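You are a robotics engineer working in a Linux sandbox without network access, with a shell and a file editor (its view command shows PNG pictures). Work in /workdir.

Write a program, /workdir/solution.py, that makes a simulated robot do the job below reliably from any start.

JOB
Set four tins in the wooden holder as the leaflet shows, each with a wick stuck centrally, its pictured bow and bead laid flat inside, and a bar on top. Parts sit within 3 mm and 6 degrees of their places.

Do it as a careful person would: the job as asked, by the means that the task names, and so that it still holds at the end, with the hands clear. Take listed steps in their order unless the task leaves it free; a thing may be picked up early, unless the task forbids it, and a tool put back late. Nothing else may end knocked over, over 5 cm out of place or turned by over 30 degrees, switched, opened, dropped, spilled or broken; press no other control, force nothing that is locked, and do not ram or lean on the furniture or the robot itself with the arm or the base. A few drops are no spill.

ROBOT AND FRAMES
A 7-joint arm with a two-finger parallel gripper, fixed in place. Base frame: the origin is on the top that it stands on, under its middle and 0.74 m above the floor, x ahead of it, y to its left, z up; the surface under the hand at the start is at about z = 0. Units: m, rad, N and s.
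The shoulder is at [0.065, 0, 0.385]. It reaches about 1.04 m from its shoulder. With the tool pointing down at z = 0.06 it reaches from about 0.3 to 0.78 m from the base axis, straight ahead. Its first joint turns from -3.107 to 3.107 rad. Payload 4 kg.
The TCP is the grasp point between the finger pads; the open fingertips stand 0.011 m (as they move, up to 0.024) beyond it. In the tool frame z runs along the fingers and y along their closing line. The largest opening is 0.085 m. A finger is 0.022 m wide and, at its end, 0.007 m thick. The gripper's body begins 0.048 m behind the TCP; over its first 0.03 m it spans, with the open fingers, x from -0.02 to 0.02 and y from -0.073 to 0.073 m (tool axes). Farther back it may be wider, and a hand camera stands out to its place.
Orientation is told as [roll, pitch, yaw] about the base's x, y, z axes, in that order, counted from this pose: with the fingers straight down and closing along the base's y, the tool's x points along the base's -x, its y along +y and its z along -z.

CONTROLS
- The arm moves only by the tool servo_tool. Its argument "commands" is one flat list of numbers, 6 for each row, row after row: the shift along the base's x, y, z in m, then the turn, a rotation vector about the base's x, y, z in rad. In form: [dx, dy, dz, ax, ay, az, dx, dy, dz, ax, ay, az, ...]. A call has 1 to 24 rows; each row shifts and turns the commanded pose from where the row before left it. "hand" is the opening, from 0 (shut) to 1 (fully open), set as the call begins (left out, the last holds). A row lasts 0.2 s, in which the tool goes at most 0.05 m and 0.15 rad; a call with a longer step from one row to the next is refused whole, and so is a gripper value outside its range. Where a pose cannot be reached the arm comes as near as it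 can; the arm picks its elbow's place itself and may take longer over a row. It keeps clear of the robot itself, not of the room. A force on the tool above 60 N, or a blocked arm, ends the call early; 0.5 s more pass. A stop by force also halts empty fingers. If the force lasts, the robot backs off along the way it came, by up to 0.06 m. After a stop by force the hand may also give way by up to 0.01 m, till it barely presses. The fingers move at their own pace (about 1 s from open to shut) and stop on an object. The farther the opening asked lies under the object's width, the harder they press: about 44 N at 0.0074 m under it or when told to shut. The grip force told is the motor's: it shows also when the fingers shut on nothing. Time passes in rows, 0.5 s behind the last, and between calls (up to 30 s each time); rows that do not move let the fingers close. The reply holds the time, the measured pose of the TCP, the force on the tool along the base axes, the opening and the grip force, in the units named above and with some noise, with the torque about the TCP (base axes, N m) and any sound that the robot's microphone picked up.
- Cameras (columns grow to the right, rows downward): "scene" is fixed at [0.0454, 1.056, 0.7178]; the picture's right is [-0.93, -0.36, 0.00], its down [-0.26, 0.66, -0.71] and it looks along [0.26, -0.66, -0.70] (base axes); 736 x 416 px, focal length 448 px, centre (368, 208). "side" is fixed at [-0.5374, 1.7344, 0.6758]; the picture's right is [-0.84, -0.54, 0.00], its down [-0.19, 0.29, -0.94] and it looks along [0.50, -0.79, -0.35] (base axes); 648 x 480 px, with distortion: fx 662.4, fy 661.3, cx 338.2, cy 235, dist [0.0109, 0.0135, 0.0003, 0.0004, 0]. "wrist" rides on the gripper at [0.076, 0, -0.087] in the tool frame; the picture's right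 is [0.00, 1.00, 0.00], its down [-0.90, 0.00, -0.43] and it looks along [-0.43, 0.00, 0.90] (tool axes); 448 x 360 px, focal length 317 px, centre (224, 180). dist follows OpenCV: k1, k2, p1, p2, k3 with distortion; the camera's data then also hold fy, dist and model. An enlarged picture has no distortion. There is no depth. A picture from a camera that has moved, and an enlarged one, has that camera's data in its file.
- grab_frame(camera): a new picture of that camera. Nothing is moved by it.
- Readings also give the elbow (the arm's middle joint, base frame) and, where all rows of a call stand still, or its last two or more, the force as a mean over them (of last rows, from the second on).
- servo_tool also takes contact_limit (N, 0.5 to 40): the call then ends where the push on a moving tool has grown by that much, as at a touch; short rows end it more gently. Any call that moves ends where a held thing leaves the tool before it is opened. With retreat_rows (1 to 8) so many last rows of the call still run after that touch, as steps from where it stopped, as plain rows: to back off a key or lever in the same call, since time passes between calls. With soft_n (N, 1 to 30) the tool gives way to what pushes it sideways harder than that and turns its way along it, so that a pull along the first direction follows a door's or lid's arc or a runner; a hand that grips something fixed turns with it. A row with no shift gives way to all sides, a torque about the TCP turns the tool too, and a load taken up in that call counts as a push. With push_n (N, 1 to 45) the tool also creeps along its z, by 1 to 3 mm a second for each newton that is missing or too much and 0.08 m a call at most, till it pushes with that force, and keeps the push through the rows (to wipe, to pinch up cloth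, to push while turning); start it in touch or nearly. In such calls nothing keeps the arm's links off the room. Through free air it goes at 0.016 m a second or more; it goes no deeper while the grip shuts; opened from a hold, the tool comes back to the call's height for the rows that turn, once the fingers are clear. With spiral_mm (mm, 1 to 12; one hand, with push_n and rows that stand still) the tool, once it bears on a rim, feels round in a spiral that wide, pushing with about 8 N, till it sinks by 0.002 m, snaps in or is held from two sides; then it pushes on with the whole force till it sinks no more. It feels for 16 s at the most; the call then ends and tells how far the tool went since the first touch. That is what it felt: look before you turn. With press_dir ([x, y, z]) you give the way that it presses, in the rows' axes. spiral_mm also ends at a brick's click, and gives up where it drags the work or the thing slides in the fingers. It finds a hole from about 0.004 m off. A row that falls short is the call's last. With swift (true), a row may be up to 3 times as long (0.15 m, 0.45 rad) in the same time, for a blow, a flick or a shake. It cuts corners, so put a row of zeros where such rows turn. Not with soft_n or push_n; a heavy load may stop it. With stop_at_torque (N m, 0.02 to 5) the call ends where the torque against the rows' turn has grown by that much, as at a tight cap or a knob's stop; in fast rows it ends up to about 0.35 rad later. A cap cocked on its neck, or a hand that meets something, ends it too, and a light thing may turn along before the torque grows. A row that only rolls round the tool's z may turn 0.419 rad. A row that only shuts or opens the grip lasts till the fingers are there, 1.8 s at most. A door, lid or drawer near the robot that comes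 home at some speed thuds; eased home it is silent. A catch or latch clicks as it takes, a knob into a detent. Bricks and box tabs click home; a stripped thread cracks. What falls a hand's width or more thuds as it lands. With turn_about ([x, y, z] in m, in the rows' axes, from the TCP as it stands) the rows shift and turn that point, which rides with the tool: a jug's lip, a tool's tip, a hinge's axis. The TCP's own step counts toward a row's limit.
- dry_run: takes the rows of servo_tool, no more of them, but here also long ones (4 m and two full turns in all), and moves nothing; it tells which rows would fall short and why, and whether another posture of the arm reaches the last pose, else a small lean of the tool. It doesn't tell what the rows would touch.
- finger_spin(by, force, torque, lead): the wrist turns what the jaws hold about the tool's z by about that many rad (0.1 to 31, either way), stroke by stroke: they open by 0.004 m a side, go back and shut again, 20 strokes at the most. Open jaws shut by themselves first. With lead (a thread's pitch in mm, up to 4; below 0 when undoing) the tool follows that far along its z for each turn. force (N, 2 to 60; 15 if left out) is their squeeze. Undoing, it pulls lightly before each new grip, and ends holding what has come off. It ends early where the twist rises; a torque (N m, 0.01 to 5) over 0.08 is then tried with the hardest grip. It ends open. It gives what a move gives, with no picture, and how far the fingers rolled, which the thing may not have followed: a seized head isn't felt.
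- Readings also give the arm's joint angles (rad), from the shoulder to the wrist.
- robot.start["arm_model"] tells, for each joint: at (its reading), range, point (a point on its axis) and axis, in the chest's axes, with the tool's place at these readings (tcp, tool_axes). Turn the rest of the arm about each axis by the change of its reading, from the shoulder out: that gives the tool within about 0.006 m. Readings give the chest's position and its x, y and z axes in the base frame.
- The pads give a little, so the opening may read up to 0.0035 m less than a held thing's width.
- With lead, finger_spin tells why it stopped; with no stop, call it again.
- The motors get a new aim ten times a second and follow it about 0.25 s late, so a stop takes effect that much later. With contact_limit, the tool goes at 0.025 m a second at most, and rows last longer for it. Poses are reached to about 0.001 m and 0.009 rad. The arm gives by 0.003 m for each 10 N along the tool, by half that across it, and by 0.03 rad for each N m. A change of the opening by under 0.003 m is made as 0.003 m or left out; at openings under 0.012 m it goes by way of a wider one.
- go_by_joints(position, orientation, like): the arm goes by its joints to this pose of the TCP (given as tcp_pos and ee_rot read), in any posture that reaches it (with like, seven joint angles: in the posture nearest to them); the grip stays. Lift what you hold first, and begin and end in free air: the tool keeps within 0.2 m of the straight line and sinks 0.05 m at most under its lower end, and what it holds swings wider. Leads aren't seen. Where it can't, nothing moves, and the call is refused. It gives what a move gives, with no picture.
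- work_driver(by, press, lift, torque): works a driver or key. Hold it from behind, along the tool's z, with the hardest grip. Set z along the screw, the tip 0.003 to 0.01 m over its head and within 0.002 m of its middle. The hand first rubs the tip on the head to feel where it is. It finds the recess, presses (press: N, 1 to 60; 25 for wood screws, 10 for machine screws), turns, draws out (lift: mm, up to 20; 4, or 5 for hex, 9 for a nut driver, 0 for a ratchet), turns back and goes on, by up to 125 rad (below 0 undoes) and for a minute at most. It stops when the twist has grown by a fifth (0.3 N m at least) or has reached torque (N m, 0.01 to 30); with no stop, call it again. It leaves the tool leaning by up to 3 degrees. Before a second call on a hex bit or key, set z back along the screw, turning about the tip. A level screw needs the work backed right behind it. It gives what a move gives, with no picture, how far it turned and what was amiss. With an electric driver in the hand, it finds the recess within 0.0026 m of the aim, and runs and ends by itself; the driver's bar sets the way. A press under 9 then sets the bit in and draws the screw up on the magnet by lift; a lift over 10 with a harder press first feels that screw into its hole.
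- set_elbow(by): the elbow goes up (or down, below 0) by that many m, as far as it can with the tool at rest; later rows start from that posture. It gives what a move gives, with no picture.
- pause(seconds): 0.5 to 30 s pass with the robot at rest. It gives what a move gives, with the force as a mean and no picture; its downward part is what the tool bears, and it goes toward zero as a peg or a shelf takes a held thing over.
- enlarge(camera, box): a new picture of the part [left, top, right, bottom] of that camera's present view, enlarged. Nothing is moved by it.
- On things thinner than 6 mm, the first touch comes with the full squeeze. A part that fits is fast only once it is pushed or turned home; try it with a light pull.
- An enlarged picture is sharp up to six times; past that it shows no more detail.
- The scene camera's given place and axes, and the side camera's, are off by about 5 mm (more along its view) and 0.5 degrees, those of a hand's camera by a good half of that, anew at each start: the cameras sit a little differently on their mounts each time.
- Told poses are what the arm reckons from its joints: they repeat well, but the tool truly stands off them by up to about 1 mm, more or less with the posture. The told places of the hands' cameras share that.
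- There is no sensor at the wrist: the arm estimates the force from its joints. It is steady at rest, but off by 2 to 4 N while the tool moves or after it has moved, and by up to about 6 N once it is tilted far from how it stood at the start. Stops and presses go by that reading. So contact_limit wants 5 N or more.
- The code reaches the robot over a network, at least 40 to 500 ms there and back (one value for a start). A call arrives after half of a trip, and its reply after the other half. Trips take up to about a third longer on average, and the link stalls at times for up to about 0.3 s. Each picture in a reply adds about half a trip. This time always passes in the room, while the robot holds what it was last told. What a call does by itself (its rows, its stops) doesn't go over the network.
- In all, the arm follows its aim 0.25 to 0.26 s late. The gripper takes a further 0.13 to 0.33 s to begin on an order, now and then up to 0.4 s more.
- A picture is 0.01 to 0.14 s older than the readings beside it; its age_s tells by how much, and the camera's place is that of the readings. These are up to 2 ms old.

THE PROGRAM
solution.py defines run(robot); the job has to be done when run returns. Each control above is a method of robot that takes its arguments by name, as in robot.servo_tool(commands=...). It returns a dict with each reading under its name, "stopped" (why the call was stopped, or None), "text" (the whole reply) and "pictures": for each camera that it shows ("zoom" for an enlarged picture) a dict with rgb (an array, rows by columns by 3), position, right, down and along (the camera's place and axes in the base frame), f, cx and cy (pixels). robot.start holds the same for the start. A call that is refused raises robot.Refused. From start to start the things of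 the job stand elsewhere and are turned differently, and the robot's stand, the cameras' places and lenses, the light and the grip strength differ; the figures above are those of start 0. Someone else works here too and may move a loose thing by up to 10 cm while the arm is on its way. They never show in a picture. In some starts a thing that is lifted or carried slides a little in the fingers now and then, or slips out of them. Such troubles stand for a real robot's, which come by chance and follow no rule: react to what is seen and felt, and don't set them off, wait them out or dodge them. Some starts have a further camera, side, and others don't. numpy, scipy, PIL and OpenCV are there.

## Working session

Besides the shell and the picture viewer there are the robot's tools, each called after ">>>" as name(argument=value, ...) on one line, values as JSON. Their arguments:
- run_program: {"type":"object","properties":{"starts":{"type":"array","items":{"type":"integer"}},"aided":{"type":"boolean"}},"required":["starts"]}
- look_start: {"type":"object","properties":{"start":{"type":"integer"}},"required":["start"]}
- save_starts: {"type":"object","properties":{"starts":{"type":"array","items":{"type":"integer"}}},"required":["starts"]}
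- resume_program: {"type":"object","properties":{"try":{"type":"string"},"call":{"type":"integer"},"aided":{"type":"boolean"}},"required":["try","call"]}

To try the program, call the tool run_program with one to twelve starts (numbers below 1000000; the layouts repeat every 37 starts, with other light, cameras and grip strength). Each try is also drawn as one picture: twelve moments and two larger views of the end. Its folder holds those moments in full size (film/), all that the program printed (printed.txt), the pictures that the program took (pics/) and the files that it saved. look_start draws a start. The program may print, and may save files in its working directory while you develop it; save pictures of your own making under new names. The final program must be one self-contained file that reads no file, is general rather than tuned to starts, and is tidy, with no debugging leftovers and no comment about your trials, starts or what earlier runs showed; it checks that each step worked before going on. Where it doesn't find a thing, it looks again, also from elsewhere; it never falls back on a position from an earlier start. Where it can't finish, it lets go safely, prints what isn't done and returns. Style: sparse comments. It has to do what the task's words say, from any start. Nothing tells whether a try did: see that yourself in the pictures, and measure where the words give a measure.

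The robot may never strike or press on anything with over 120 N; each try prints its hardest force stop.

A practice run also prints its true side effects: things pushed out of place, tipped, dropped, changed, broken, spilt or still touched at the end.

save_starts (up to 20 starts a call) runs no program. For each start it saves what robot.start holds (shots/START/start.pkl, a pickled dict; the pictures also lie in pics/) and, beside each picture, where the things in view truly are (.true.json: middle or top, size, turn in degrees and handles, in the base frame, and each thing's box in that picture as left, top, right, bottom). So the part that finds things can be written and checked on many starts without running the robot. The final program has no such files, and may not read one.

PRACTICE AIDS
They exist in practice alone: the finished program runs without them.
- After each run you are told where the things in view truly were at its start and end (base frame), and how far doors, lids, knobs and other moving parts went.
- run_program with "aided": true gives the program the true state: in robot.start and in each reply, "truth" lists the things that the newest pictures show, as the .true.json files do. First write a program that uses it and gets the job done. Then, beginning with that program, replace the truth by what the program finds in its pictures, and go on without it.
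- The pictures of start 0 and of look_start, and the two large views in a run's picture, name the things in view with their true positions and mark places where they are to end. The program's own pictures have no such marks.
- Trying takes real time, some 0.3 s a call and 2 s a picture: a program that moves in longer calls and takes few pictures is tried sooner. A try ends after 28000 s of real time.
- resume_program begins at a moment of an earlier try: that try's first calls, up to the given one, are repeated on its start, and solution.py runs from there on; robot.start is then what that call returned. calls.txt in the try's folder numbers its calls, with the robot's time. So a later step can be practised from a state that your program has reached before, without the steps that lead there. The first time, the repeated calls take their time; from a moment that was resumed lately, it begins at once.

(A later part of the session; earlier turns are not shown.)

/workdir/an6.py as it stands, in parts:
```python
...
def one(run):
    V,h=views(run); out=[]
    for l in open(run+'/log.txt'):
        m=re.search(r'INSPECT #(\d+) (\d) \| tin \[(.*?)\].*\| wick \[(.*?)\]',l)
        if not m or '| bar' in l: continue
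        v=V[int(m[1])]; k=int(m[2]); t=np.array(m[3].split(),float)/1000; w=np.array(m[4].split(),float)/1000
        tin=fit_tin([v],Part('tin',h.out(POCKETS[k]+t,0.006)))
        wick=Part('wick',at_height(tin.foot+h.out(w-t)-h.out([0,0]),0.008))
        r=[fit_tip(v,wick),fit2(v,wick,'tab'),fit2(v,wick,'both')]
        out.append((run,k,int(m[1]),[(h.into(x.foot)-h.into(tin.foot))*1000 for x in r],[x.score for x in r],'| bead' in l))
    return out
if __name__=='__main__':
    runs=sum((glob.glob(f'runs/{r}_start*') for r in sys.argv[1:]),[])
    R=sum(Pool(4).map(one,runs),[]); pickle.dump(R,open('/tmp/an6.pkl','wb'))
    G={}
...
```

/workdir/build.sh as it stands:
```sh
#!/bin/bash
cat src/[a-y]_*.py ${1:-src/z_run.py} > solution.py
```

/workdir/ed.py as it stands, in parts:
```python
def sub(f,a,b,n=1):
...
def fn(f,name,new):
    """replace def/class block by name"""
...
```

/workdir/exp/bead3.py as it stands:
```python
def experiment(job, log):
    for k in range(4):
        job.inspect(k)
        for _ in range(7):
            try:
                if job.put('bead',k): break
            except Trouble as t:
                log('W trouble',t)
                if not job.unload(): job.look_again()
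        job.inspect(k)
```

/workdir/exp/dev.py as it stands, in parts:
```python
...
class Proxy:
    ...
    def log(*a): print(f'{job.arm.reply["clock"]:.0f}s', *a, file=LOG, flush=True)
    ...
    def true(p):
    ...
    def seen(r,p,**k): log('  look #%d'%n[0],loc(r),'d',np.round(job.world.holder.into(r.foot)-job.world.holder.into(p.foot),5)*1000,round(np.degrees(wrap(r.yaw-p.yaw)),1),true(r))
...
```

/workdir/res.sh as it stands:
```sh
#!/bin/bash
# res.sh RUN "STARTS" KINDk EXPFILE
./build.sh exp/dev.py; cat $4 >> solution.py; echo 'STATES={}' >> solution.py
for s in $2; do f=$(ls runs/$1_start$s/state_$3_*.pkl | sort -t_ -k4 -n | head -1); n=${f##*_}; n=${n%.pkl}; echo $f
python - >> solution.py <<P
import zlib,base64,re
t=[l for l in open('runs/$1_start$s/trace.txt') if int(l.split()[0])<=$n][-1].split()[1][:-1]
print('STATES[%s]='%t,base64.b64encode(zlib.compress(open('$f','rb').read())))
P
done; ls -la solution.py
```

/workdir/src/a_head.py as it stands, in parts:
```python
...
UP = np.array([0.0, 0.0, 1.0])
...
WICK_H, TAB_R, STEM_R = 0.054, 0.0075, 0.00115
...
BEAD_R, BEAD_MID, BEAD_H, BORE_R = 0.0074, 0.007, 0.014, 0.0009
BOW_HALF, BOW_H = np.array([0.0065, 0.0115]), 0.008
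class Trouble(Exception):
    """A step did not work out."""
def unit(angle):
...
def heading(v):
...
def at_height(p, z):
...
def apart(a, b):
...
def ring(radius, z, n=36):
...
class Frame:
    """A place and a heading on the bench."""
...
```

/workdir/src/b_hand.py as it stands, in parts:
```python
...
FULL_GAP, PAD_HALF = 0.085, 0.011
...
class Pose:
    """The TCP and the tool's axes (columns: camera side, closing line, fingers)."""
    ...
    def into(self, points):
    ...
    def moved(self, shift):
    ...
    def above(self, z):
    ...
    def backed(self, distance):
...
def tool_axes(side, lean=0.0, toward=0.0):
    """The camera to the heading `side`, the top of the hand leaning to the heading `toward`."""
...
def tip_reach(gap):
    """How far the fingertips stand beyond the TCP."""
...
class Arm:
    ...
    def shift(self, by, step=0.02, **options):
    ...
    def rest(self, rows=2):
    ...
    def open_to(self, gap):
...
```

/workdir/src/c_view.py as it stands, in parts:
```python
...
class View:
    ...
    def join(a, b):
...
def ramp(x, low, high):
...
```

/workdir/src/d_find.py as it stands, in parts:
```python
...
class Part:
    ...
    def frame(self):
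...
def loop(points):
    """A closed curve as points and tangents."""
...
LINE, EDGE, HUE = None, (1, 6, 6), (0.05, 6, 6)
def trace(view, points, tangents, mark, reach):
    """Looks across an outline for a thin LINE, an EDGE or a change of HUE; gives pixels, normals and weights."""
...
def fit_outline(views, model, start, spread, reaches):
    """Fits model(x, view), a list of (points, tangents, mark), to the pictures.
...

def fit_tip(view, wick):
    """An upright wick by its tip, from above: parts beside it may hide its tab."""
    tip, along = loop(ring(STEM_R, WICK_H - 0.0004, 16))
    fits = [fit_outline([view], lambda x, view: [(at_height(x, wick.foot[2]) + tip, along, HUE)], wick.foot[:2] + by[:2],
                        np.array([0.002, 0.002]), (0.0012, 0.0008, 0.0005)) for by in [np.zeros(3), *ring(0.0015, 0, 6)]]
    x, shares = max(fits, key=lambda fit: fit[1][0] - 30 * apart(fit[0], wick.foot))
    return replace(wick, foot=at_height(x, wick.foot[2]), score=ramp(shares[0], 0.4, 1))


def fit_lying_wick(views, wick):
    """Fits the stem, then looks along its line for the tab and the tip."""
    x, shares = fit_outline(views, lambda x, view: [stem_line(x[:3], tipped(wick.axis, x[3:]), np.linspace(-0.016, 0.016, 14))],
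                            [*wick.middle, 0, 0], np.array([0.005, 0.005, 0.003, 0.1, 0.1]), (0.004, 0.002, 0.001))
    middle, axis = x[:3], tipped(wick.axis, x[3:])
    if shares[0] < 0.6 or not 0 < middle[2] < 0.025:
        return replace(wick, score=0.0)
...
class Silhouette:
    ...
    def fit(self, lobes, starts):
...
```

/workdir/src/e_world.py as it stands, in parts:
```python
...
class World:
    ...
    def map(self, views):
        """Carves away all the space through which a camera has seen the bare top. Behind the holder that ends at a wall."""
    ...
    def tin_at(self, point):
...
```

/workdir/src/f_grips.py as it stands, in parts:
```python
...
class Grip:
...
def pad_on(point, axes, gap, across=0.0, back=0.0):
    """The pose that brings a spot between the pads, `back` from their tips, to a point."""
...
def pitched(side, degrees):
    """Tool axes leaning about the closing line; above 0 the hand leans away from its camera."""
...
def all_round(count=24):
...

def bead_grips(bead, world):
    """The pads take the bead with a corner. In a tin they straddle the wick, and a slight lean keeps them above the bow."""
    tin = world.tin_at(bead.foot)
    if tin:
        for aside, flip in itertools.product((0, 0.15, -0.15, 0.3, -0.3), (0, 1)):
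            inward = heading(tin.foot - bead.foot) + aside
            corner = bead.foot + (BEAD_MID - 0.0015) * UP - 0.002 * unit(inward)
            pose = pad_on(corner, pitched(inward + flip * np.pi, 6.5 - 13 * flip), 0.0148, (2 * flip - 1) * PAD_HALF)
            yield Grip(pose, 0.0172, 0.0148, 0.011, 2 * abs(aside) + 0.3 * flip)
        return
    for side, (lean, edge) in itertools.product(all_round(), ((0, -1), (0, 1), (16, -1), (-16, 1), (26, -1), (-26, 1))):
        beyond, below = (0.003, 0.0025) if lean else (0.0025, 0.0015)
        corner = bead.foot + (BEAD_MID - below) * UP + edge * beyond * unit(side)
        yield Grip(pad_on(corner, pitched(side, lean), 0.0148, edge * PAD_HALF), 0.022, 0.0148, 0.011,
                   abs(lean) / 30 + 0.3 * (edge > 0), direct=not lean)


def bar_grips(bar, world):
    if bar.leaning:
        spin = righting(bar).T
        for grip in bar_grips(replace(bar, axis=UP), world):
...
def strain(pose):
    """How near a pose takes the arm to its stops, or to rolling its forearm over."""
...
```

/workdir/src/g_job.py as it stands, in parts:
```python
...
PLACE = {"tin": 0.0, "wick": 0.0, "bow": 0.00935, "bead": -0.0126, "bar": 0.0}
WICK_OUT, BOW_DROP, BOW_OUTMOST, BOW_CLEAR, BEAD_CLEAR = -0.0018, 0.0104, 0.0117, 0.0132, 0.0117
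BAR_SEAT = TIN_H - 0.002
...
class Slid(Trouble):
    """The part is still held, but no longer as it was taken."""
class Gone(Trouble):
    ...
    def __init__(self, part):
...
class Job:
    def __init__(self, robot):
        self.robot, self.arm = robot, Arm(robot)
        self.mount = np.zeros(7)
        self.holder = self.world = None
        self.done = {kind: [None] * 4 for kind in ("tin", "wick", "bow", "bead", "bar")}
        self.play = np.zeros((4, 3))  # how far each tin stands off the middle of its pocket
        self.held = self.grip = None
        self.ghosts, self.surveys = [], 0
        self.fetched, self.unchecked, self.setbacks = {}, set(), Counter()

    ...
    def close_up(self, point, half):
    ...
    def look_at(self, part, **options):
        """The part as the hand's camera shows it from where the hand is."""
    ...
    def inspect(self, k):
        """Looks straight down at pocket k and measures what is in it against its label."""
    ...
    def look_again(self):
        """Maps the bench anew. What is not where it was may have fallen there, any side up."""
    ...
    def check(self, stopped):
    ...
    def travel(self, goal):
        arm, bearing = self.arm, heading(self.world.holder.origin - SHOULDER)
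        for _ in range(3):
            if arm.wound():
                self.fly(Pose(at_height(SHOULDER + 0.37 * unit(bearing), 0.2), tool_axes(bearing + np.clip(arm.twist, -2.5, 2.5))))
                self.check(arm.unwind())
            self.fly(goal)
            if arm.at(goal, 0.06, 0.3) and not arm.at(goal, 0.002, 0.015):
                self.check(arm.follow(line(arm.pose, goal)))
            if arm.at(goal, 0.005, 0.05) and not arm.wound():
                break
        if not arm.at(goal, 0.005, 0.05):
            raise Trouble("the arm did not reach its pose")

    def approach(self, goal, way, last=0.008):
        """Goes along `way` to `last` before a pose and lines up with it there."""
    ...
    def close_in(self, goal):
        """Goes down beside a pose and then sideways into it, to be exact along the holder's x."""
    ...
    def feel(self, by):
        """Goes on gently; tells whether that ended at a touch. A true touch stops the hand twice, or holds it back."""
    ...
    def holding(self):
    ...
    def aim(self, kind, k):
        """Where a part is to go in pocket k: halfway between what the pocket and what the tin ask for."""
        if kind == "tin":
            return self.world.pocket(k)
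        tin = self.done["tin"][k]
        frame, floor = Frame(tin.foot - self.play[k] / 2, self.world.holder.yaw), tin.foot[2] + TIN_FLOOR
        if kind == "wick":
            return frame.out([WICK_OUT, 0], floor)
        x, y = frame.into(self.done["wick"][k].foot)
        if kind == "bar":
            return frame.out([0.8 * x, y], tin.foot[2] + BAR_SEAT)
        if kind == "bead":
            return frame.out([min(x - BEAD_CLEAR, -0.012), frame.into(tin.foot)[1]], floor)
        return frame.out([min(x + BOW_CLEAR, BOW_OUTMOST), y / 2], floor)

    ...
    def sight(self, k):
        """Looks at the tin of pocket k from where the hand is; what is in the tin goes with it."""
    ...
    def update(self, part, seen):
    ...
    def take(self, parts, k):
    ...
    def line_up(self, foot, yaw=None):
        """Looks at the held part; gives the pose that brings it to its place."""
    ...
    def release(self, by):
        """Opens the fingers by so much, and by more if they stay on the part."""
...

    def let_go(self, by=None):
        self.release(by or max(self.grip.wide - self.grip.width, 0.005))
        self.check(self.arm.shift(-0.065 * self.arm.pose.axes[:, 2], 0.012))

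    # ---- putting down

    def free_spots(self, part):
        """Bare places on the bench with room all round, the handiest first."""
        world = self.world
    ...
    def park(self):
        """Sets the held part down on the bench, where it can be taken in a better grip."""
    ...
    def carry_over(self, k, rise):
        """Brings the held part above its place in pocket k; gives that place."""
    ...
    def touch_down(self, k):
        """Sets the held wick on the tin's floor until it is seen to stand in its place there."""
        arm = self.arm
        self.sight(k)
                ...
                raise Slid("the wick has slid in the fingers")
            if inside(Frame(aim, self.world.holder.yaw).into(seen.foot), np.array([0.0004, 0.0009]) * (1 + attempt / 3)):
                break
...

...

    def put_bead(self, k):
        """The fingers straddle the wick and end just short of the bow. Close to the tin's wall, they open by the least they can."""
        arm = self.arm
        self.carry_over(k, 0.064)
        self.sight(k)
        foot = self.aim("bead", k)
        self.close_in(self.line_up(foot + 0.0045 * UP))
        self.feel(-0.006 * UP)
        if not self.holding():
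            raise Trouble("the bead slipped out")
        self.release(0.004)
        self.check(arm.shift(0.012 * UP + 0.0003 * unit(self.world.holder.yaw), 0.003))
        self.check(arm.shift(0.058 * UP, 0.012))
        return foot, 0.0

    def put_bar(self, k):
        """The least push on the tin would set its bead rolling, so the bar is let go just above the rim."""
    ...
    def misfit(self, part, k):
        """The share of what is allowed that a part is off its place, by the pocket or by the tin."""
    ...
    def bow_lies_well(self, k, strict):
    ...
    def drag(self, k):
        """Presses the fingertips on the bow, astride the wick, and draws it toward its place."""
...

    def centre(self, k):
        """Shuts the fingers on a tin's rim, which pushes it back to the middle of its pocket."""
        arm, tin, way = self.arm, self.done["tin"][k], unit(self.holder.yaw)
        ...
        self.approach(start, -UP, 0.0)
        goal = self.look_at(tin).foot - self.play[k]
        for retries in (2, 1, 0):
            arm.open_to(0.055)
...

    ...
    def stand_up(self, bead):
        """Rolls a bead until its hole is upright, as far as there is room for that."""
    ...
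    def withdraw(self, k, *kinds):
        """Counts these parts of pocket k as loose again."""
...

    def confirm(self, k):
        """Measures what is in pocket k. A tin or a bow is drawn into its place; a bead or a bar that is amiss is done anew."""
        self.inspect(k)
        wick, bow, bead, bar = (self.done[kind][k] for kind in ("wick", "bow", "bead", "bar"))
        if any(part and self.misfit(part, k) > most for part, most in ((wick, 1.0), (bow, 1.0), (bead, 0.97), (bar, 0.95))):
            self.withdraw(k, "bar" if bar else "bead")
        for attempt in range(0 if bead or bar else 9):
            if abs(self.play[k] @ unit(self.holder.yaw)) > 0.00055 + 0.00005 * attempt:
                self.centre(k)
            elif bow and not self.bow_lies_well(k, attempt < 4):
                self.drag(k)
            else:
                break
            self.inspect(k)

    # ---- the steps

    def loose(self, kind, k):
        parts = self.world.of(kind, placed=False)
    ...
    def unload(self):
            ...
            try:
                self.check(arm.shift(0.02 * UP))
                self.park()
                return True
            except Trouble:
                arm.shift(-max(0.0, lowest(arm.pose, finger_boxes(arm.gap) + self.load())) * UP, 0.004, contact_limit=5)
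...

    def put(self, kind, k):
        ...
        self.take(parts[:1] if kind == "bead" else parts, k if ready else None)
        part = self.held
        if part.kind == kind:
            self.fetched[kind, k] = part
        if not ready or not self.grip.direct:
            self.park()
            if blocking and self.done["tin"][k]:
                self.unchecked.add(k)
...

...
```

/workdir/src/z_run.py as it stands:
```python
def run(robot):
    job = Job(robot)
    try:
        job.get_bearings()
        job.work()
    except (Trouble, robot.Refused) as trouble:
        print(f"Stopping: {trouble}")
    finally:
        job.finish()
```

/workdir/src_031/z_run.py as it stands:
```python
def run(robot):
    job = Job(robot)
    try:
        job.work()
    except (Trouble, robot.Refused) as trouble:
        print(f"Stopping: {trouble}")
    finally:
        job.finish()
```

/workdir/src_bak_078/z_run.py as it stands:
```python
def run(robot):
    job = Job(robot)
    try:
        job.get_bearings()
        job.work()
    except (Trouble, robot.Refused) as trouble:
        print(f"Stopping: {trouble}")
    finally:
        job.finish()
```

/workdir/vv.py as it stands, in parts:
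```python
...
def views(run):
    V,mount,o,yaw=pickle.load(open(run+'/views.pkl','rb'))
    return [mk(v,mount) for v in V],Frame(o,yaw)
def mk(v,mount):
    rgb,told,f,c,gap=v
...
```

```bash
cd /workdir && kill -- -$(cat /tmp/bash_jobs.1000/dcc2ba529673/pid); cat > exp/bead4.py <<'E'
def experiment(job, log):
    arm=job.arm; W=job.world
    bead=job.loose('bead',0)[0]
    job.take([bead],None); job.park()
    side=min(all_round(),key=lambda s:strain(Pose(bead.foot,tool_axes(s)))+0.1*abs(Pose(bead.foot,tool_axes(s)).twist))
    arm.open_to(0.0); p=pad_on(bead.foot+0.03*unit(side+1.57),tool_axes(side),0.0)
    job.travel(p.moved(0.03*UP)); job.approach(p,-UP,0.004); job.feel(-0.008*UP)
    z0=arm.pose.p[2]-p.p[2]; log('W bench',z0*1000); arm.shift(0.04*UP)
    V=[(1.5,3.4,4,11),(0.3,2.0,4,11),(-1.2,0.3,4,11),(1.5,3.4,8,11),(1.5,3.4,4,13.2),(0.3,1.0,4,11)]
    tilt=0
    for i in range(42):
        below,drop,by,ask=np.array(V[i%len(V)])/1000
        try:
            if tilt>5: bead.flat=False; job.stand_up(bead)
            def pose(): return pad_on(bead.foot+(BEAD_MID-below+z0)*UP-0.0025*unit(side),tool_axes(side),0.0148,-PAD_HALF)
            arm.open_to(0.022); job.travel(pose().backed(0.03)); job.update(bead,job.look_at(bead)); t0=job.true(bead)
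            job.approach(pose(),-UP,0.0); low=arm.pose; e=(low.p-pose().p)[2]
            arm.open_to(ask); arm.rest(2); g=arm.gap
            arm.shift(0.03*UP,0.01); arm.rest(10); job.close_up(bead.middle+0.03*UP,0.03); t1=job.true(replace(bead)); g1=arm.gap
            job.approach(low.moved(drop*UP),-UP,0.0); d=(arm.pose.p-low.p)[2]
            job.release(by); g2=arm.gap
            arm.shift(0.012*UP,0.003); arm.shift(0.018*UP)
            was=bead.foot; seen=job.look_at(bead); t2=job.true(seen); tilt=int(t2.split()[-1])
            if seen.score>0.5: job.update(bead,seen)
            log('W trial',V[i%len(V)],'ez %.1f drop %.1f gaps %.1f %.1f %.1f'%(e*1000,d*1000,g*1000,g1*1000,g2*1000),'tilts',t0.split()[-1],t1.split()[-1],tilt,'moved',Frame(was,side).into(seen.foot)*1000)
        except Trouble as t:
            log('W trouble',t); tilt=99; job.look_again(); bead=job.loose('bead',0)[0]
E
./res.sh 077 "17" bead0 exp/bead4.py
```

```text
runs/077_start17/state_bead0_796.pkl
-rw-r--r-- 1 agent agent 618437 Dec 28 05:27 solution.py
```

>>> resume_program(try="077_start17", call=796, aided=true)

```text
start 17: the program ran to its end; ended at 4093 s after 1391 calls; force stops 0; side effects: none; picture: runs/081_start17/film.png
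truly, at the start (base frame, m): unwicked tin middle [0.559, 0.328, 0.013], turned 7.0 degrees; tabbed wick middle [0.322, 0.1, 0.027], turned 30.0 degrees; puffy black bow middle [0.423, -0.003, 0.008], turned -125.0 degrees; large yellow bead middle [0.361, -0.006, 0.011], turned -135.0 degrees; wick bar middle [0.729, 0.336, 0.006], turned 148.0 degrees; unwicked tin middle [0.793, 0.197, 0.013], turned -52.0 degrees; tabbed wick middle [0.468, 0.011, 0.027], turned 127.0 degrees; puffy red bow middle [0.364, 0.056, 0.008], turned -150.0 degrees; large green bead middle [0.42, -0.065, 0.011], turned -135.0 degrees; wick bar middle [0.655, 0.155, 0.006], turned 120.0 degrees; unwicked tin middle [0.594, 0.46, 0.013], turned 36.0 degrees; tabbed wick middle [0.301, -0.072, 0.033], turned -180.0 degrees; puffy blue bow middle [0.453, -0.033, 0.008], turned -135.0 degrees; large pink bead middle [0.331, 0.024, 0.011], turned -135.0 degrees; wick bar middle [0.739, 0.148, 0.006], turned -24.0 degrees; unwicked tin middle [0.675, 0.251, 0.013], turned -89.0 degrees
truly, at the end (base frame, m): unwicked tin middle [0.518, 0.179, 0.019], turned -7.0 degrees; tabbed wick middle [0.521, 0.054, 0.035], turned 65.0 degrees; puffy black bow middle [0.591, 0.105, 0.013], turned -135.0 degrees; large yellow bead middle [0.361, -0.006, 0.011], turned -135.0 degrees; wick bar middle [0.729, 0.336, 0.006], turned 148.0 degrees; unwicked tin middle [0.458, 0.118, 0.019], turned -52.0 degrees; tabbed wick middle [0.582, 0.116, 0.035], turned 167.0 degrees; puffy red bow middle [0.531, 0.044, 0.013], turned -134.0 degrees; large green bead middle [0.42, -0.065, 0.011], turned -135.0 degrees; wick bar middle [0.655, 0.155, 0.006], turned 120.0 degrees; unwicked tin middle [0.523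, 0.053, 0.019], turned -39.0 degrees; tabbed wick middle [0.456, 0.119, 0.035], turned -131.0 degrees; puffy blue bow middle [0.526, 0.17, 0.013], turned -134.0 degrees; large pink bead middle [0.38, 0.224, 0.007], turned -6.0 degrees; wick bar middle [0.739, 0.148, 0.006], turned -24.0 degrees; unwicked tin middle [0.583, 0.114, 0.019], turned -91.0 degrees
Not done: bead 1, bead 2, bead 3, bead 4, bar 1, bar 2, bar 3, bar 4
real 967
```

```bash
cd /workdir; grep -E "W (trial|bench|trouble)|!!" runs/081_start17/log.txt | cut -d' ' -f3- | sort -s -k1,5 | cut -c1-150
```

```text
967
bench 0.0028446998962053383
done: bead 1, bead 2, bead 3, bead 4, bar 1, bar 2, bar 3, bar 4
trial (-1.2, 0.3, 4, 11) ez 0.2 drop -0.1 gaps 12.5 12.5 16.5 tilts 0 3 0 moved [0.02 1.29]
trial (-1.2, 0.3, 4, 11) ez 0.3 drop 0.1 gaps 11.9 11.9 16.5 tilts 0 1 0 moved [0.27 1.32]
trial (-1.2, 0.3, 4, 11) ez 0.1 drop 0.6 gaps 11.9 11.9 16.5 tilts 0 0 0 moved [0.85 0.29]
trial (-1.2, 0.3, 4, 11) ez -0.3 drop -0.1 gaps 12.8 12.8 16.8 tilts 0 7 0 moved [0.31 2.17]
trial (-1.2, 0.3, 4, 11) ez -0.3 drop 0.1 gaps 12.5 12.5 16.8 tilts 0 1 0 moved [-0.21  0.82]
trial (-1.2, 0.3, 4, 11) ez -0.3 drop 0.4 gaps 12.8 12.8 16.8 tilts 0 1 0 moved [0.56 1.09]
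trial (-1.2, 0.3, 4, 11) ez -0.4 drop 0.6 gaps 12.5 12.5 16.8 tilts 0 1 0 moved [-0.05  0.58]
trial (0.3, 1.0, 4, 11) ez -0.2 drop 1.2 gaps 13.6 13.6 17.7 tilts 0 3 0 moved [-0.1  0.4]
trial (0.3, 1.0, 4, 11) ez -0.5 drop 0.5 gaps 13.6 13.6 17.7 tilts 0 2 0 moved [0.19 0.4 ]
trial (0.3, 1.0, 4, 11) ez -0.0 drop 0.8 gaps 13.6 13.6 17.7 tilts 0 4 0 moved [-0.01  1.17]
trial (0.3, 1.0, 4, 11) ez -0.6 drop 1.2 gaps 13.9 13.9 17.7 tilts 0 0 0 moved [-0.48  0.94]
trial (0.3, 1.0, 4, 11) ez 0.4 drop 0.7 gaps 13.6 13.6 17.7 tilts 0 3 0 moved [0.15 1.01]
trial (0.3, 1.0, 4, 11) ez 0.2 drop 0.7 gaps 13.3 13.3 17.7 tilts 0 2 0 moved [-0.64  0.67]
trial (0.3, 1.0, 4, 11) ez 0.3 drop 1.4 gaps 13.6 13.6 17.7 tilts 0 3 0 moved [0.02 1.25]
trial (0.3, 2.0, 4, 11) ez -0.0 drop 2.0 gaps 13.6 13.6 17.7 tilts 0 1 0 moved [-1.02  0.51]
trial (0.3, 2.0, 4, 11) ez -0.1 drop 2.1 gaps 13.6 13.6 17.7 tilts 1 3 0 moved [0.   0.23]
trial (0.3, 2.0, 4, 11) ez 0.3 drop 2.1 gaps 12.8 12.8 17.1 tilts 0 0 0 moved [0.56 0.47]
trial (0.3, 2.0, 4, 11) ez -0.0 drop 1.7 gaps 13.3 13.3 17.1 tilts 0 6 0 moved [ 0.62 -0.12]
trial (0.3, 2.0, 4, 11) ez 0.1 drop 1.9 gaps 13.6 13.6 17.7 tilts 0 0 0 moved [0.23 1.16]
trial (0.3, 2.0, 4, 11) ez -0.4 drop 2.5 gaps 13.6 13.6 18.0 tilts 0 1 0 moved [0.17 0.72]
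trial (0.3, 2.0, 4, 11) ez -0.0 drop 1.4 gaps 13.3 13.3 17.7 tilts 0 1 0 moved [0.77 0.47]
trial (1.5, 3.4, 4, 11) ez 0.2 drop 3.5 gaps 14.5 14.5 18.3 tilts 0 2 38 moved [0.66 3.35]
trial (1.5, 3.4, 4, 11) ez 0.4 drop 3.7 gaps 13.9 13.9 18.0 tilts 0 0 1 moved [-0.13  1.34]
trial (1.5, 3.4, 4, 11) ez -0.1 drop 3.5 gaps 13.9 13.9 18.0 tilts 0 5 38 moved [ 0.54 -0.72]
trial (1.5, 3.4, 4, 11) ez 0.2 drop 3.7 gaps 13.9 13.9 18.0 tilts 0 1 38 moved [ 0.51 -2.  ]
trial (1.5, 3.4, 4, 11) ez -0.3 drop 3.2 gaps 13.6 13.6 17.7 tilts 0 2 0 moved [-0.36  0.89]
trial (1.5, 3.4, 4, 11) ez -0.0 drop 3.1 gaps 13.9 13.9 18.0 tilts 0 1 38 moved [0.12 3.02]
trial (1.5, 3.4, 4, 11) ez 0.3 drop 3.3 gaps 13.9 13.9 18.0 tilts 0 2 0 moved [-1.08  1.14]
trial (1.5, 3.4, 4, 13.2) ez -0.3 drop 3.4 gaps 14.5 14.5 18.3 tilts 0 1 73 moved [0.26 4.42]
trial (1.5, 3.4, 4, 13.2) ez 0.5 drop 3.7 gaps 14.5 14.5 18.3 tilts 0 1 71 moved [ 0.47 -4.21]
trial (1.5, 3.4, 4, 13.2) ez 0.4 drop 3.6 gaps 14.5 14.5 18.3 tilts 0 3 38 moved [-0.04  5.87]
trial (1.5, 3.4, 4, 13.2) ez 0.3 drop 3.9 gaps 13.9 13.9 18.0 tilts 0 3 106 moved [-7.43 -9.12]
trial (1.5, 3.4, 4, 13.2) ez -0.0 drop 3.4 gaps 14.5 14.5 19.1 tilts 0 1 38 moved [ 3.2  -3.53]
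trial (1.5, 3.4, 4, 13.2) ez 0.1 drop 3.8 gaps 13.9 13.9 18.0 tilts 0 2 38 moved [-2.93 -2.75]
trial (1.5, 3.4, 4, 13.2) ez -0.4 drop 3.1 gaps 13.9 13.9 18.0 tilts 0 3 38 moved [-1.88 -1.4 ]
trial (1.5, 3.4, 8, 11) ez -0.4 drop 3.0 gaps 13.9 13.9 22.0 tilts 0 0 33 moved [-1.59 -0.5 ]
trial (1.5, 3.4, 8, 11) ez -0.0 drop 3.9 gaps 13.9 13.9 22.0 tilts 0 5 34 moved [-2.43 -0.17]
trial (1.5, 3.4, 8, 11) ez 0.6 drop 3.2 gaps 13.6 13.6 22.0 tilts 0 3 85 moved [0.04 0.31]
trial (1.5, 3.4, 8, 11) ez -0.0 drop 3.2 gaps 13.9 13.9 22.0 tilts 0 2 32 moved [-2.22  1.93]
trial (1.5, 3.4, 8, 11) ez 0.1 drop 3.2 gaps 13.9 13.9 22.0 tilts 0 2 73 moved [ 9.3  -1.61]
trial (1.5, 3.4, 8, 11) ez 0.4 drop 3.4 gaps 13.9 13.9 22.0 tilts 0 1 38 moved [-0.06 -3.88]
trial (1.5, 3.4, 8, 11) ez -0.5 drop 3.2 gaps 13.9 13.9 22.0 tilts 0 5 38 moved [-0.07 -0.6 ]
```

```bash
cd /workdir && for s in 16 17; do grep -B7 -E "^!! bead.*(slipped|grip on)" runs/077_start$s/log.txt | grep -vE "glide" | tr -s ' ' | sed 's/; the commanded.*gap/ gap/; s/ direct False rights False//' | cut -c1-210 | grep -vE "INSPECT|withdraw|PLAN" | head -40; done
```

```text
3051s W roll False [-1.3 -3.37 0. ] tilt 148
3051s W stood False tilt 148
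3064s look #235 bead [ -27.54 -218.61 4. ] yaw -157.0 sc 0.92 d [ 1.63 -0.27] 0.0 TRUE [ -29.06 -220.4 11. ] yaw 171 tilt 148
3072s feel [ -4.15 -4.9 -12.12] False z 36.3 F [4.4 1.2 2.1]
3079s took gap 0.0129 16.2 q [ 0.2 0.8 -0. 2.4 0.7 0.4 -0.1]
3091s STOP stopped in row 5: the force on the tool changed by as much as was asked gap 0.0125
!! bead 2: the bead slipped out
--
6233s look #498 bead [-61.43 -41.83 8. ] yaw 45.1 sc 0.91 d [ 0.39 -0.96] 0.0 
6238s STOP stopped in row 5: the force on the tool changed by as much as was asked gap 0.0167
6238s feel [ 0.74 -1.2 -13.88] True z 40.5 F [0.3 0.8 2.3]
6246s took gap 0.0129 14.7 q [ 0.5 0.7 0.1 2.4 0.5 0. -1.8]
6256s STOP stopped in row 5: the force on the tool changed by as much as was asked gap 0.0125
!! bead 4: the bead slipped out
--
8076s look #630 bead [-61.61 -42.45 8. ] yaw 0.0 sc 0.89 d [ 0.63 -0.91] 0.0 
8082s STOP stopped in row 5: the force on the tool changed by as much as was asked gap 0.0167
8084s STOP stopped in row 2: the force on the tool changed by as much as was asked gap 0.0163
8084s feel [ 0.5 -1.28 -14.28] True z 40.5 F [ 1.2 2. -0.3]
!! bead 4: the bead slipped out
2118s look #173 bead [-62.18 45.8 8. ] yaw 45.0 sc 0.95 d [-0.04 -0.1 ] 0.0 TRUE [-60.73 46.08 15. ] yaw -44 tilt 38
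2124s STOP stopped in row 5: the force on the tool changed by as much as was asked gap 0.0165
2126s feel [ 1.22 -1.18 -13.48] True z 41.5 F [ 1.9 -0.9 1.1]
!! bead 1: the grip on a bead failed
```

```bash
cd /workdir && python - <<'E'
from ed import *
fn('g_job','put_bead','''
    def put_bead(self, k):
        """The fingers stay just above the bow. With the tin's wall close behind them, they open by the least they can."""
        arm = self.arm
        self.carry_over(k, 0.064)
        self.sight(k)
        foot = self.aim("bead", k)
        goal = self.line_up(foot + 0.001 * UP)
        self.close_in(goal.above(foot[2] + BOW_H + 0.0007 + tip_reach(arm.gap)))
        if not self.holding():
            raise Trouble("the bead slipped out")
        self.release(0.004)
        self.check(arm.shift(0.012 * UP + 0.001 * unit(self.world.holder.yaw), 0.003))
        self.check(arm.shift(0.058 * UP, 0.012))
        return foot, 0.0
''')
fn('f_grips','bead_grips','''
def bead_grips(bead, world):
    """The pads take the bead with a corner, and so high that it hardly falls when they open above the bow.

    In a tin they straddle the wick, and a slight lean keeps them off the bow.
    """
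    tin, width = world.tin_at(bead.foot), 0.0136
    if tin:
        for aside, flip in itertools.product((0, 0.15, -0.15, 0.3, -0.3), (0, 1)):
            inward = heading(tin.foot - bead.foot) + aside
            corner = bead.middle - 0.0003 * UP - 0.0022 * unit(inward)
            pose = pad_on(corner, pitched(inward + flip * np.pi, 4 - 8 * flip), width, (2 * flip - 1) * PAD_HALF)
            yield Grip(pose, 0.0172, width, 0.011, 2 * abs(aside) + 0.3 * flip)
        return
    for side, (lean, edge) in itertools.product(all_round(), ((0, -1), (0, 1), (16, -1), (-16, 1), (26, -1), (-26, 1))):
        beyond, below = (0.003, 0.0025) if lean else (0.0025, 0.0)
        corner = bead.middle - below * UP + edge * beyond * unit(side)
        yield Grip(pad_on(corner, pitched(side, lean), width, edge * PAD_HALF), 0.022, width, 0.011,
                   abs(lean) / 30 + 0.3 * (edge > 0), direct=not lean)
''')
fn('g_job','let_go','''
    def let_go(self, by=None):
        """Opens the fingers, unless they are empty, and draws them back."""
        if self.arm.gap > self.grip.squeeze + 0.0004:
            self.release(by or max(self.grip.wide - self.grip.width, 0.004))
        self.held = None
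        self.check(self.arm.shift(-0.065 * self.arm.pose.axes[:, 2], 0.012))
''')
s=open('vv.py').read()
s=s.replace("    return [mk(v,mount) for v in V],Frame(o,yaw)\ndef mk","    return Lazy(V,mount),Frame(o,yaw)\nclass Lazy:\n    def __init__(s,V,m): s.V,s.m=V,m\n    def __len__(s): return len(s.V)\n    def __getitem__(s,k): return mk(s.V[k],s.m)\ndef mk")
open('vv.py','w').write(s)
s=open('an6.py').read().replace("Pool(4).map(one,runs)","map(one,runs)").replace("glob.glob(f'runs/{r}_start*')","glob.glob(f'runs/{r}')").replace("V[int(m[1])]; k","V[int(m[1])]; k").replace("        if not m or","        if len(out)>45: break\n        if not m or")
open('an6.py','w').write(s)
E
time timeout 500 python an6.py 077_start17 077_start12 077_start13 077_start15 070_start2 070_start6 071_start0 071_start11
```

```text
('runs/077_start17', 0, 66) [-0.1  -0.2  -1.09  0.03 -0.29 -0.14] [-1.37 -0.02] [0.85 1.   0.9 ] False
('runs/077_start17', 0, 175) [-1.82  0.66 -1.71  0.87 -1.99  0.7 ] [-1.37 -0.02] [1.   0.97 0.99] True
('runs/077_start17', 0, 182) [-2.32  0.45 -2.1   0.7  -2.32  0.58] [-1.37 -0.02] [1. 1. 1.] False
('runs/077_start17', 0, 193) [-2.32  0.55 -1.75  0.57 -2.3   0.64] [-1.37 -0.02] [1.   0.98 0.99] True
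('runs/077_start17', 0, 196) [-2.65  0.38 -2.57  0.53 -2.58  0.42] [-1.37 -0.02] [1. 1. 1.] False
('runs/077_start12', 3, 183) [-1.37  0.63 -1.34  0.72 -0.69  1.17] [-1.29  0.71] [1.   0.88 1.  ] True
('runs/077_start13', 0, 72) [-1.21 -0.38 -0.68 -0.4  -1.38 -0.58] [-1.19 -0.29] [1. 1. 1.] False
('runs/077_start13', 0, 151) [-1.28 -0.13 -0.58 -0.32 -1.6  -0.47] [-1.19 -0.29] [1. 1. 1.] False
('runs/077_start13', 0, 163) [-1.35 -0.19 -0.67 -0.35 -1.48 -0.04] [-1.19 -0.29] [1.   1.   0.99] False
('runs/077_start13', 0, 173) [-1.21 -0.21  0.09  0.06 -1.43 -0.64] [-1.19 -0.29] [1.   0.95 0.95] True
('runs/077_start15', 1, 186) [-2.41  0.67 -0.25  1.09 -1.28  0.32] [-1.57  0.7 ] [0.81 1.   0.92] True
('runs/077_start15', 1, 217) [-1.21  0.22 -0.4   1.14 -1.2   0.37] [-1.57  0.7 ] [0.83 0.97 0.93] True
('runs/070_start2', 1, 33) [-2.53 -0.3  -2.33 -0.11 -2.48 -0.19] [-1.8  -0.25] [1. 1. 1.] False
('runs/070_start2', 1, 73) [-2.65 -0.38 -2.52 -0.15 -2.56 -0.22] [-1.8  -0.25] [1. 1. 1.] False
('runs/070_start2', 1, 75) [-0.4  -0.07 -2.31 -0.25 -2.29 -0.28] [-1.8  -0.25] [0.84 0.99 0.93] False
('runs/070_start2', 1, 77) [-0.39 -0.04 -2.38 -0.22 -2.33 -0.28] [-1.8  -0.25] [0.8  0.99 0.92] False
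('runs/070_start2', 1, 79) [-0.36 -0.06 -2.36 -0.19 -2.32 -0.23] [-1.8  -0.25] [0.83 0.99 0.93] False
('runs/070_start2', 1, 116) [-0.36  0.03 -2.35 -0.08 -2.32 -0.18] [-1.8  -0.25] [0.84 0.99 0.94] False
('runs/070_start2', 1, 118) [-0.33 -0.1  -2.54 -0.78 -2.5  -0.03] [-1.8  -0.25] [0.75 1.   0.92] False
('runs/070_start2', 1, 120) [-1.29 -0.13 -2.38 -0.14 -2.42 -0.08] [-1.8  -0.25] [0.78 0.99 0.92] False
('runs/070_start2', 1, 122) [-0.4  -0.08 -2.4  -0.11 -2.46 -0.08] [-1.8  -0.25] [0.73 0.99 0.91] False
('runs/070_start2', 1, 124) [-1.27 -0.14 -2.35 -0.14 -2.38 -0.11] [-1.8  -0.25] [0.79 0.98 0.92] False
('runs/070_start2', 1, 126) [-1.21 -0.04 -2.26 -0.1  -2.44 -0.02] [-1.8  -0.25] [0.7  1.   0.93] False
('runs/070_start2', 1, 128) [-0.36 -0.08 -2.33 -0.   -2.38  0.02] [-1.8  -0.25] [0.77 0.99 0.92] False
('runs/070_start2', 1, 130) [-0.35 -0.08 -2.5  -0.83 -2.41 -0.08] [-1.8  -0.25] [0.74 1.   0.92] False
('runs/070_start2', 1, 132) [-1.93 -0.06 -2.65 -0.77 -2.42 -0.08] [-1.8  -0.25] [0.85 1.   0.92] False
('runs/070_start6', 0, 109) [-2.08  0.31 -0.9   0.72 -2.16  0.15] [-2.    0.34] [1.   0.93 0.93] True
('runs/070_start6', 0, 116) [-2.05  0.44 -1.46  0.55 -1.5   0.58] [-2.    0.34] [1. 1. 1.] False
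('runs/070_start6', 0, 129) [-2.    0.55 -0.66  0.86 -2.09  0.84] [-2.    0.34] [1.   0.93 0.95] True
('runs/070_start6', 0, 134) [-2.01  0.33 -1.49  0.42 -2.1   0.17] [-2.    0.34] [1. 1. 1.] False
('runs/070_start6', 2, 155) [-1.44  0.16 -0.82 -0.07 -1.49  0.4 ] [-1.4   0.33] [1.   0.97 0.99] True
('runs/070_start6', 3, 171) [-2.12 -0.13 -2.57 -0.01 -2.14  0.18] [-2.06 -0.03] [1.   0.96 0.97] True
('runs/071_start11', 3, 152) [-1.79 -0.38 -1.05 -0.28 -1.13 -0.16] [-1.7  -0.38] [1. 1. 1.] True
296 mean [ 0.08  0.03 -0.04] sd [0.48 0.32 0.25] p90 [0.85 0.48 0.42] >0.5 [46 28 21]
score pct [[0.7  0.85 0.87]
 [0.73 0.87 0.9 ]
 [0.79 0.95 0.92]
 [1.   1.   1.  ]]
real	0m29.526s
user	0m18.553s
sys	0m1.469s
```

```bash
cd /workdir && python - <<'E'
from ed import *
fn('d_find','fit_tip','''
def fit_tip(view, wick):
    """An upright wick from above. Its tip is the surest mark; the tab helps where the side of the stem shows."""
    marks = [(*loop(ring(STEM_R, WICK_H - 0.0004, 16)), HUE), (*loop(ring(TAB_R, 0.0008, 40)), EDGE)]
    for used in (marks[:1], marks):
        def model(x, view):
            return [(at_height(x, wick.foot[2]) + points, tangents, mark) for points, tangents, mark in used]

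        fits = [fit_outline([view], model, wick.foot[:2] + by[:2], np.array([0.002, 0.002]), (0.0012, 0.0008, 0.0005))
                for by in [np.zeros(3), *ring(0.0015, 0, 6)]]
        x, shares = max(fits, key=lambda fit: np.mean(fit[1]) - 30 * apart(fit[0], wick.foot))
        if shares[0] > 0.99:
            break
    return replace(wick, foot=at_height(x, wick.foot[2]), score=ramp(shares[0], 0.4, 1))
''')
E
timeout 500 python an6.py 077_start17 077_start12 077_start13 077_start15 070_start2 070_start6 071_start0 071_start11 | tail -4; awk '$2+0>=525 && $2+0<=560' runs/077_start14/trace.txt | tr -s ' ' | cut -c1-190 | sed 's/ q \[[^]]*\]//'; echo;  awk '$2+0>=735 && $2+0<=768' runs/077_start17/trace.txt | tr -s ' ' | cut -c1-190 | sed 's/ q \[[^]]*\]//'; ls runs/077_start14/
```

```text
score pct [[0.66 0.85 0.87]
 [0.74 0.87 0.9 ]
 [0.77 0.95 0.92]
 [1.   1.   1.  ]]
440 525s servo 5 [ -0.2 -0.2 -13.8 0. 0. 0. ] -> [272.2 356.8 29.5] [ 2. -5. -3065.] F [ 0. -1. -1.] 0.0316 
441 526s servo 1 [0. 0. 0. 0. 0. 0.] -> [272.2 356.4 29.6] [ 7. 0. -3065.] F [-0. -2. -0.] 0.0226 
442 527s servo 2 [0. 0. 0. 0. 0. 0.] -> [272.3 356.5 29.6] [ 7. 0. -3065.] F [-0. -2. -0.] 0.0226 
443 529s servo 3 [ 0. 0. 12. 0. 0. 0.] -> [272.2 356.2 41.4] [ 7. 0. -3065.] F [ 1. 0. -1.] 0.0226 
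444 530s servo 3 [ 0. 0. 30. 0. 0. 0.] -> [271.9 356.4 71.6] [ 7. 0. -3065.] F [-1. -0. -0.] 0.0226 
445 533s servo 12 [-78.3 187.2 26. -0. 0. -78.2] -> [193.7 544.4 97.7] [ 3. -3. 3142.] F [0. 0. 0.] 0.0226 
448 534s servo 2 [-0.5 0.2 1.4 0. 0. -8.3] -> [193.7 544.5 99.2] [ 3. -4. 3133.] F [ 0. -0. -0.] 0.0226 
449 536s servo 4 [ -0.5 0.1 -38.1 -0. -1. 0.7] -> [192.9 544.3 60.9] [ 3. -4. 3133.] F [ 0. -1. 1.] 0.0226 
450 537s servo 6 [ 0.3 0.3 -17.8 0. 0. 0. ] -> [193. 544.2 42.9] [ 3. -4. 3133.] F [-0. -1. 0.] 0.0226 
451 539s servo 1 [0. 0. 0. 0. 0. 0.] -> [192.9 544.4 43.4] [ 3. -5. 3133.] F [-0. 0. 1.] 0.0261 
452 540s servo 1 [0. 0. 0. 0. 0. 0.] -> [192.8 544.7 42.9] [ 4. 4. 3133.] F [-0. 0. 2.] 0.0226 
453 541s servo 1 [0. 0. 0. 0. 0. 0.] -> [192.8 544.7 43.3] [ 4. 4. 3133.] F [-0. 0. 1.] 0.0265 
454 542s servo 1 [0. 0. 0. 0. 0. 0.] -> [192.9 544.7 43.2] [ 4. 4. 3133.] F [-0. 0. 1.] 0.0265 
455 543s servo 1 [0. 0. 0. 0. 0. 0.] -> [192.9 544.7 43.2] [ 4. 4. 3133.] F [-0. 0. 0.] 0.0226 
456 544s servo 1 [0. 0. 0. 0. 0. 0.] -> [192.8 544.7 43.3] [ 4. 2. 3133.] F [-0. 1. 1.] 0.0254 
457 545s servo 1 [0. 0. 0. 0. 0. 0.] -> [192.8 544.7 43.3] [ 4. 2. 3133.] F [-0. 1. 1.] 0.0254 
458 547s servo 1 [0. 0. 0. 0. 0. 0.] -> [192.9 544.7 43.2] [ 4. 4. 3133.] F [-0. 1. 1.] 0.0226 
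459 548s servo 1 [0. 0. 0. 0. 0. 0.] -> [192.8 544.7 43.4] [ 4. 2. 3133.] F [0. 0. 1.] 0.0254 
460 549s servo 1 [0. 0. 0. 0. 0. 0.] -> [192.8 544.7 43.4] [ 4. 2. 3133.] F [0. 0. 1.] 0.0254 
461 551s servo 1 [0. 0. 0. 0. 0. 0.] -> [192.8 544.7 43.2] [ 4. 2. 3133.] F [0. 1. 1.] 0.0226 
462 552s servo 6 [ 0. 0. 65. 0. 0. 0.] -> [193. 544.6 107.8] [ 7. -3. 3133.] F [-0. 1. 0.] 0.0226 
463 554s servo 1 [0. 0. 0. 0. 0. 0.] -> [193. 544.7 107.8] [ 7. -3. 3133.] F [-0. 1. 0.] 0.0846 
464 557s servo 10 [ -37. -0.8 -7.3 5. -448. 9.9] -> [155.6 543.3 100.3] [ -5. 447. 3138.] F [ 1. -0. -1.] 0.0846 
467 559s servo 1 [0. 0. 0. 0. 0. 0.] -> [155.6 543.3 100.2] [ -5. 447. 3138.] F [ 1. -0. -1.] 0.0659 

434 738s servo 13 [ 74.2 203. 25.5 0. 0. 1.4] -> [519.1 177.6 97.2] [ 5. 0. 2349.] F [0. 0. 0.] 0.0229 
435 740s set_e 1 [0 0 0 0 0 0] -> [519.4 177.7 97.5] [ 4. 0. 2349.] F [-0. 0. -0.] 0.0229 
438 742s servo 2 [-0.7 1. 1.8 0. -0. 5.6] -> [520. 178.7 99.4] [ 4. 0. 2358.] F [-1. 0. -1.] 0.0229 
439 744s servo 1 [-0.6 -0. -0.1 0. 0. 0. ] -> [519. 179.1 99.2] [ 5. 0. 2358.] F [-1. 0. -1.] 0.0229 
440 745s servo 4 [ -0.3 -0.4 -37.9 0.7 -0.7 -3.4] -> [518.9 177.6 61. ] [ 4. 0. 2358.] F [ 0. 1. -1.] 0.0229 
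441 746s servo 1 [-0.1 0.5 0.1 0. 0. 0. ] -> [518. 179.1 61.2] [ 5. 0. 2358.] F [-0. 1. -1.] 0.0229 
442 748s servo 1 [ 0.4 -0.2 0. 0. 0. 0. ] -> [519.1 178.7 61.2] [ 5. 0. 2358.] F [-0. 1. -2.] 0.0229 
443 750s servo 6 [ -0.4 -0. -17.9 0. 0. 0. ] -> [518.1 179. 43.8] [ 4. 0. 2358.] F [ 1. 0. -2.] 0.0229 
444 752s servo 1 [0. 0. 0. 0. 0. 0.] -> [518. 178.9 44. ] [ 5. 0. 2358.] F [ 1. 0. -2.] 0.0252 
445 753s servo 1 [0. 0. 0. 0. 0. 0.] -> [518. 178.9 44. ] [ 5. 0. 2358.] F [ 1. 0. -2.] 0.0252 
446 755s servo 1 [0. 0. 0. 0. 0. 0.] -> [518. 178.9 44. ] [ 5. 0. 2358.] F [ 1. 0. -2.] 0.0165 
447 757s servo 6 [ 0. 0. 65. 0. 0. 0.] -> [518.1 178.3 108.4] [ 4. 0. 2360.] F [-1. 2. -1.] 0.0165 
448 759s servo 1 [0. 0. 0. 0. 0. 0.] -> [517.8 178.4 108.6] [ 5. 0. 2358.] F [-1. 1. -1.] 0.0853 
449 762s servo 10 [ -18.5 30.6 -7.9 -353.4 -276.4 -254.1] -> [499.4 208.9 100.3] [ -4. 446. 2093.] F [-1. 1. -3.] 0.0853 
450 765s set_e 1 [0 0 0 0 0 0] -> [499.6 209. 100.6] [ -5. 446. 2093.] F [-1. 0. -2.] 0.0853 
calls.txt
film
film.png
log.txt
pics
printed.txt
solution.py
state_bow0_1073.pkl
state_bow0_1173.pkl
state_bow0_1298.pkl
state_bow0_1398.pkl
state_bow0_434.pkl
state_bow0_665.pkl
state_bow0_765.pkl
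state_bow0_874.pkl
state_bow0_972.pkl
state_tin0_110.pkl
state_tin1_132.pkl
state_tin2_157.pkl
state_tin3_178.pkl
state_wick0_1069.pkl
state_wick0_1169.pkl
state_wick0_1267.pkl
state_wick0_1394.pkl
state_wick0_225.pkl
state_wick0_661.pkl
state_wick0_761.pkl
state_wick0_870.pkl
state_wick0_968.pkl
state_wick1_260.pkl
state_wick2_344.pkl
state_wick3_397.pkl
survey1.pkl
survey2.pkl
survey3.pkl
survey4.pkl
survey5.pkl
survey6.pkl
survey7.pkl
survey8.pkl
survey9.pkl
trace.txt
views.pkl
```

```bash
cd /workdir && timeout 300 python an6.py 077_start17 070_start2 | tail -5 | head -1; python - <<'E'
import glob,re
for f in sorted(glob.glob('runs/07[017]_*/trace.txt')):
    L=[l for l in open(f)]
    g=[]
    for l in L:
        m=re.search(r'-> \[\s*\S+\s+\S+\s+(\S+)\s*\].*\] (0\.\d+)',l)
        g.append((float(m[1]),float(m[2])*1000,' 1 [0. 0. 0. 0. 0. 0.]' in l) if m else (0,0,False))
    out=[];i=1
    while i<len(g):
        if 40<g[i][0]<49 and g[i][2] and 21.5<g[i-1][1]<23.5 and g[i][1]>23.5 and not g[i-1][2]:
            s=[]
            while g[i][2] and i<len(g)-1: s.append('%.1f'%g[i][1]); i+=1
            out.append('/'.join(s))
        i+=1
    print(f[5:16],out)
E
```

```text
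92 mean [-0.    0.02  0.01] sd [0.37 0.34 0.35] p90 [0.57 0.61 0.53] >0.5 [15 13 11]
070_start10 ['25.2/25.2/15.1', '25.2/25.2/16.0', '25.2/25.2/15.1', '25.2/25.2/16.0']
070_start2/ ['25.2/25.2/15.3', '25.2/25.2/15.3', '25.2/25.2/15.3', '25.2/25.2/15.3']
070_start3/ ['24.8/24.8/27.2/27.2/15.6', '25.2/25.2/16.0', '25.2/25.2/15.2', '24.4/24.4/26.8/26.8/16.4']
070_start5/ ['24.9/24.9/16.0', '24.9/24.9/15.7', '24.9/24.9/15.7', '24.9/24.9/16.0']
070_start6/ ['25.6/25.2/15.1', '25.6/25.6/15.7', '25.6/25.6/15.7', '25.6/25.6/15.7']
070_start8/ ['25.2/25.2/15.1', '25.6/25.6/15.5', '25.6/25.6/15.5', '25.6/25.6/15.5']
071_start0/ ['25.6/25.6/15.7', '25.6/25.6/15.7', '25.6/25.6/15.7', '25.6/25.6/15.7']
071_start1/ ['25.3/25.3/16.1', '25.3/25.3/16.1', '25.3/25.3/16.1', '25.3/25.3/15.6']
071_start11 ['25.2/25.2/15.1', '25.2/25.2/15.1', '25.5/25.5/15.6', '25.5/25.5/15.6']
071_start4/ ['25.5/25.5/15.6', '25.1/25.1/15.2', '25.1/25.1/15.2', '25.1/25.1/15.2']
071_start7/ []
071_start9/ []
077_start12 ['25.2/25.2/16.0', '25.2/25.2/16.5', '25.2/25.2/15.1', '25.5/25.5/15.7']
077_start13 ['24.9/24.9/15.9', '24.9/24.9/16.5', '24.9/24.9/15.6', '24.9/24.9/15.6']
077_start14 ['26.1/22.6/26.5/26.5/22.6/25.4/25.4/22.6/25.4/25.4/22.6']
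077_start15 ['25.1/25.1/15.8', '25.1/25.1/16.5', '25.1/25.1/15.5', '25.1/25.1/15.8']
077_start16 ['25.1/25.1/15.6', '25.1/25.1/15.2', '25.5/25.5/15.6', '25.1/25.1/15.2']
077_start17 ['25.2/25.2/16.5', '25.2/25.2/16.5', '25.2/25.2/15.1', '25.2/25.2/15.9']
```

```bash
cd /workdir && python - <<'E'
from ed import *
sub('g_job','''        for _ in range(3):
            self.release(0.003)
            arm.open_to(0.016)
            if arm.gap < 0.019:
                break
        self.check(arm.shift(0.065 * UP, 0.012))
''','''        bow = self.held
        self.release(0.003)
        arm.open_to(0.016)
        self.check(arm.shift(0.065 * UP, 0.012))
        if arm.gap > 0.02:
            self.held = bow
            raise Slid("the bow has stayed in the fingers")
''')
sub('g_job','''                self.check(arm.shift(0.02 * UP))
                self.park()
                return True
''','''                part = self.held
                self.check(arm.shift(0.02 * UP))
                self.park()
                part.flat = part.kind in ("tin", "wick")
                return True
''')
sub('g_job','-0.0018, 0.0104','-0.0021, 0.0104')
sub('g_job','''            return frame.out([WICK_OUT, 0], floor)''','''            return frame.out([frame.into(tin.foot)[0] + WICK_OUT, 0], floor)''')
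sub('g_job','np.array([0.0004, 0.0009]) * (1 + attempt / 3)','np.array([0.0003, 0.0009]) * (1 + attempt / 4)')
sub('g_job','''        goal = self.look_at(tin).foot - self.play[k]
''','''        goal = self.look_at(tin).foot - self.off_centre(k) * way
''')
sub('g_job','''    def centre(self, k):
''','''    def off_centre(self, k):
        """How far a tin stands along the holder's x from where it leaves its wick and its bow the most to spare."""
        way, wick, tin = unit(self.holder.yaw), self.done["wick"][k], self.done["tin"][k]
        return self.play[k] @ way - np.clip(WICK_OUT - (wick.foot - tin.foot) @ way, -0.0003, 0.0003)

    def centre(self, k):
''')
fn('g_job','confirm','''
    def confirm(self, k):
        """Measures what is in pocket k. A tin or a bow is drawn into its place; a bead or a bar that is amiss is done anew."""
        self.inspect(k)
        wick, bow, bead, bar = (self.done[kind][k] for kind in ("wick", "bow", "bead", "bar"))
        limits = ((wick, 1.0), (bow, 1.0), (bead, 0.97), (bar, 0.95))
        if (bead or bar) and any(part and self.misfit(part, k) > most + 0.03 * self.redone[k] for part, most in limits):
            self.redone[k] += 1
            self.withdraw(k, "bar" if bar else "bead")
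        for attempt in range(9 if wick and not bead and not bar else 0):
            if abs(self.off_centre(k)) > 0.0006 + 0.00005 * attempt:
                self.centre(k)
            elif bow and not self.bow_lies_well(k, attempt < 4):
                self.drag(k)
            else:
                break
            self.inspect(k)
''')
sub('g_job','''self.fetched, self.unchecked, self.setbacks = {}, set(), Counter()''','''self.fetched, self.unchecked, self.setbacks, self.redone = {}, set(), Counter(), Counter()''')
E
./build.sh exp/dev.py
```

```text
(no output)
```

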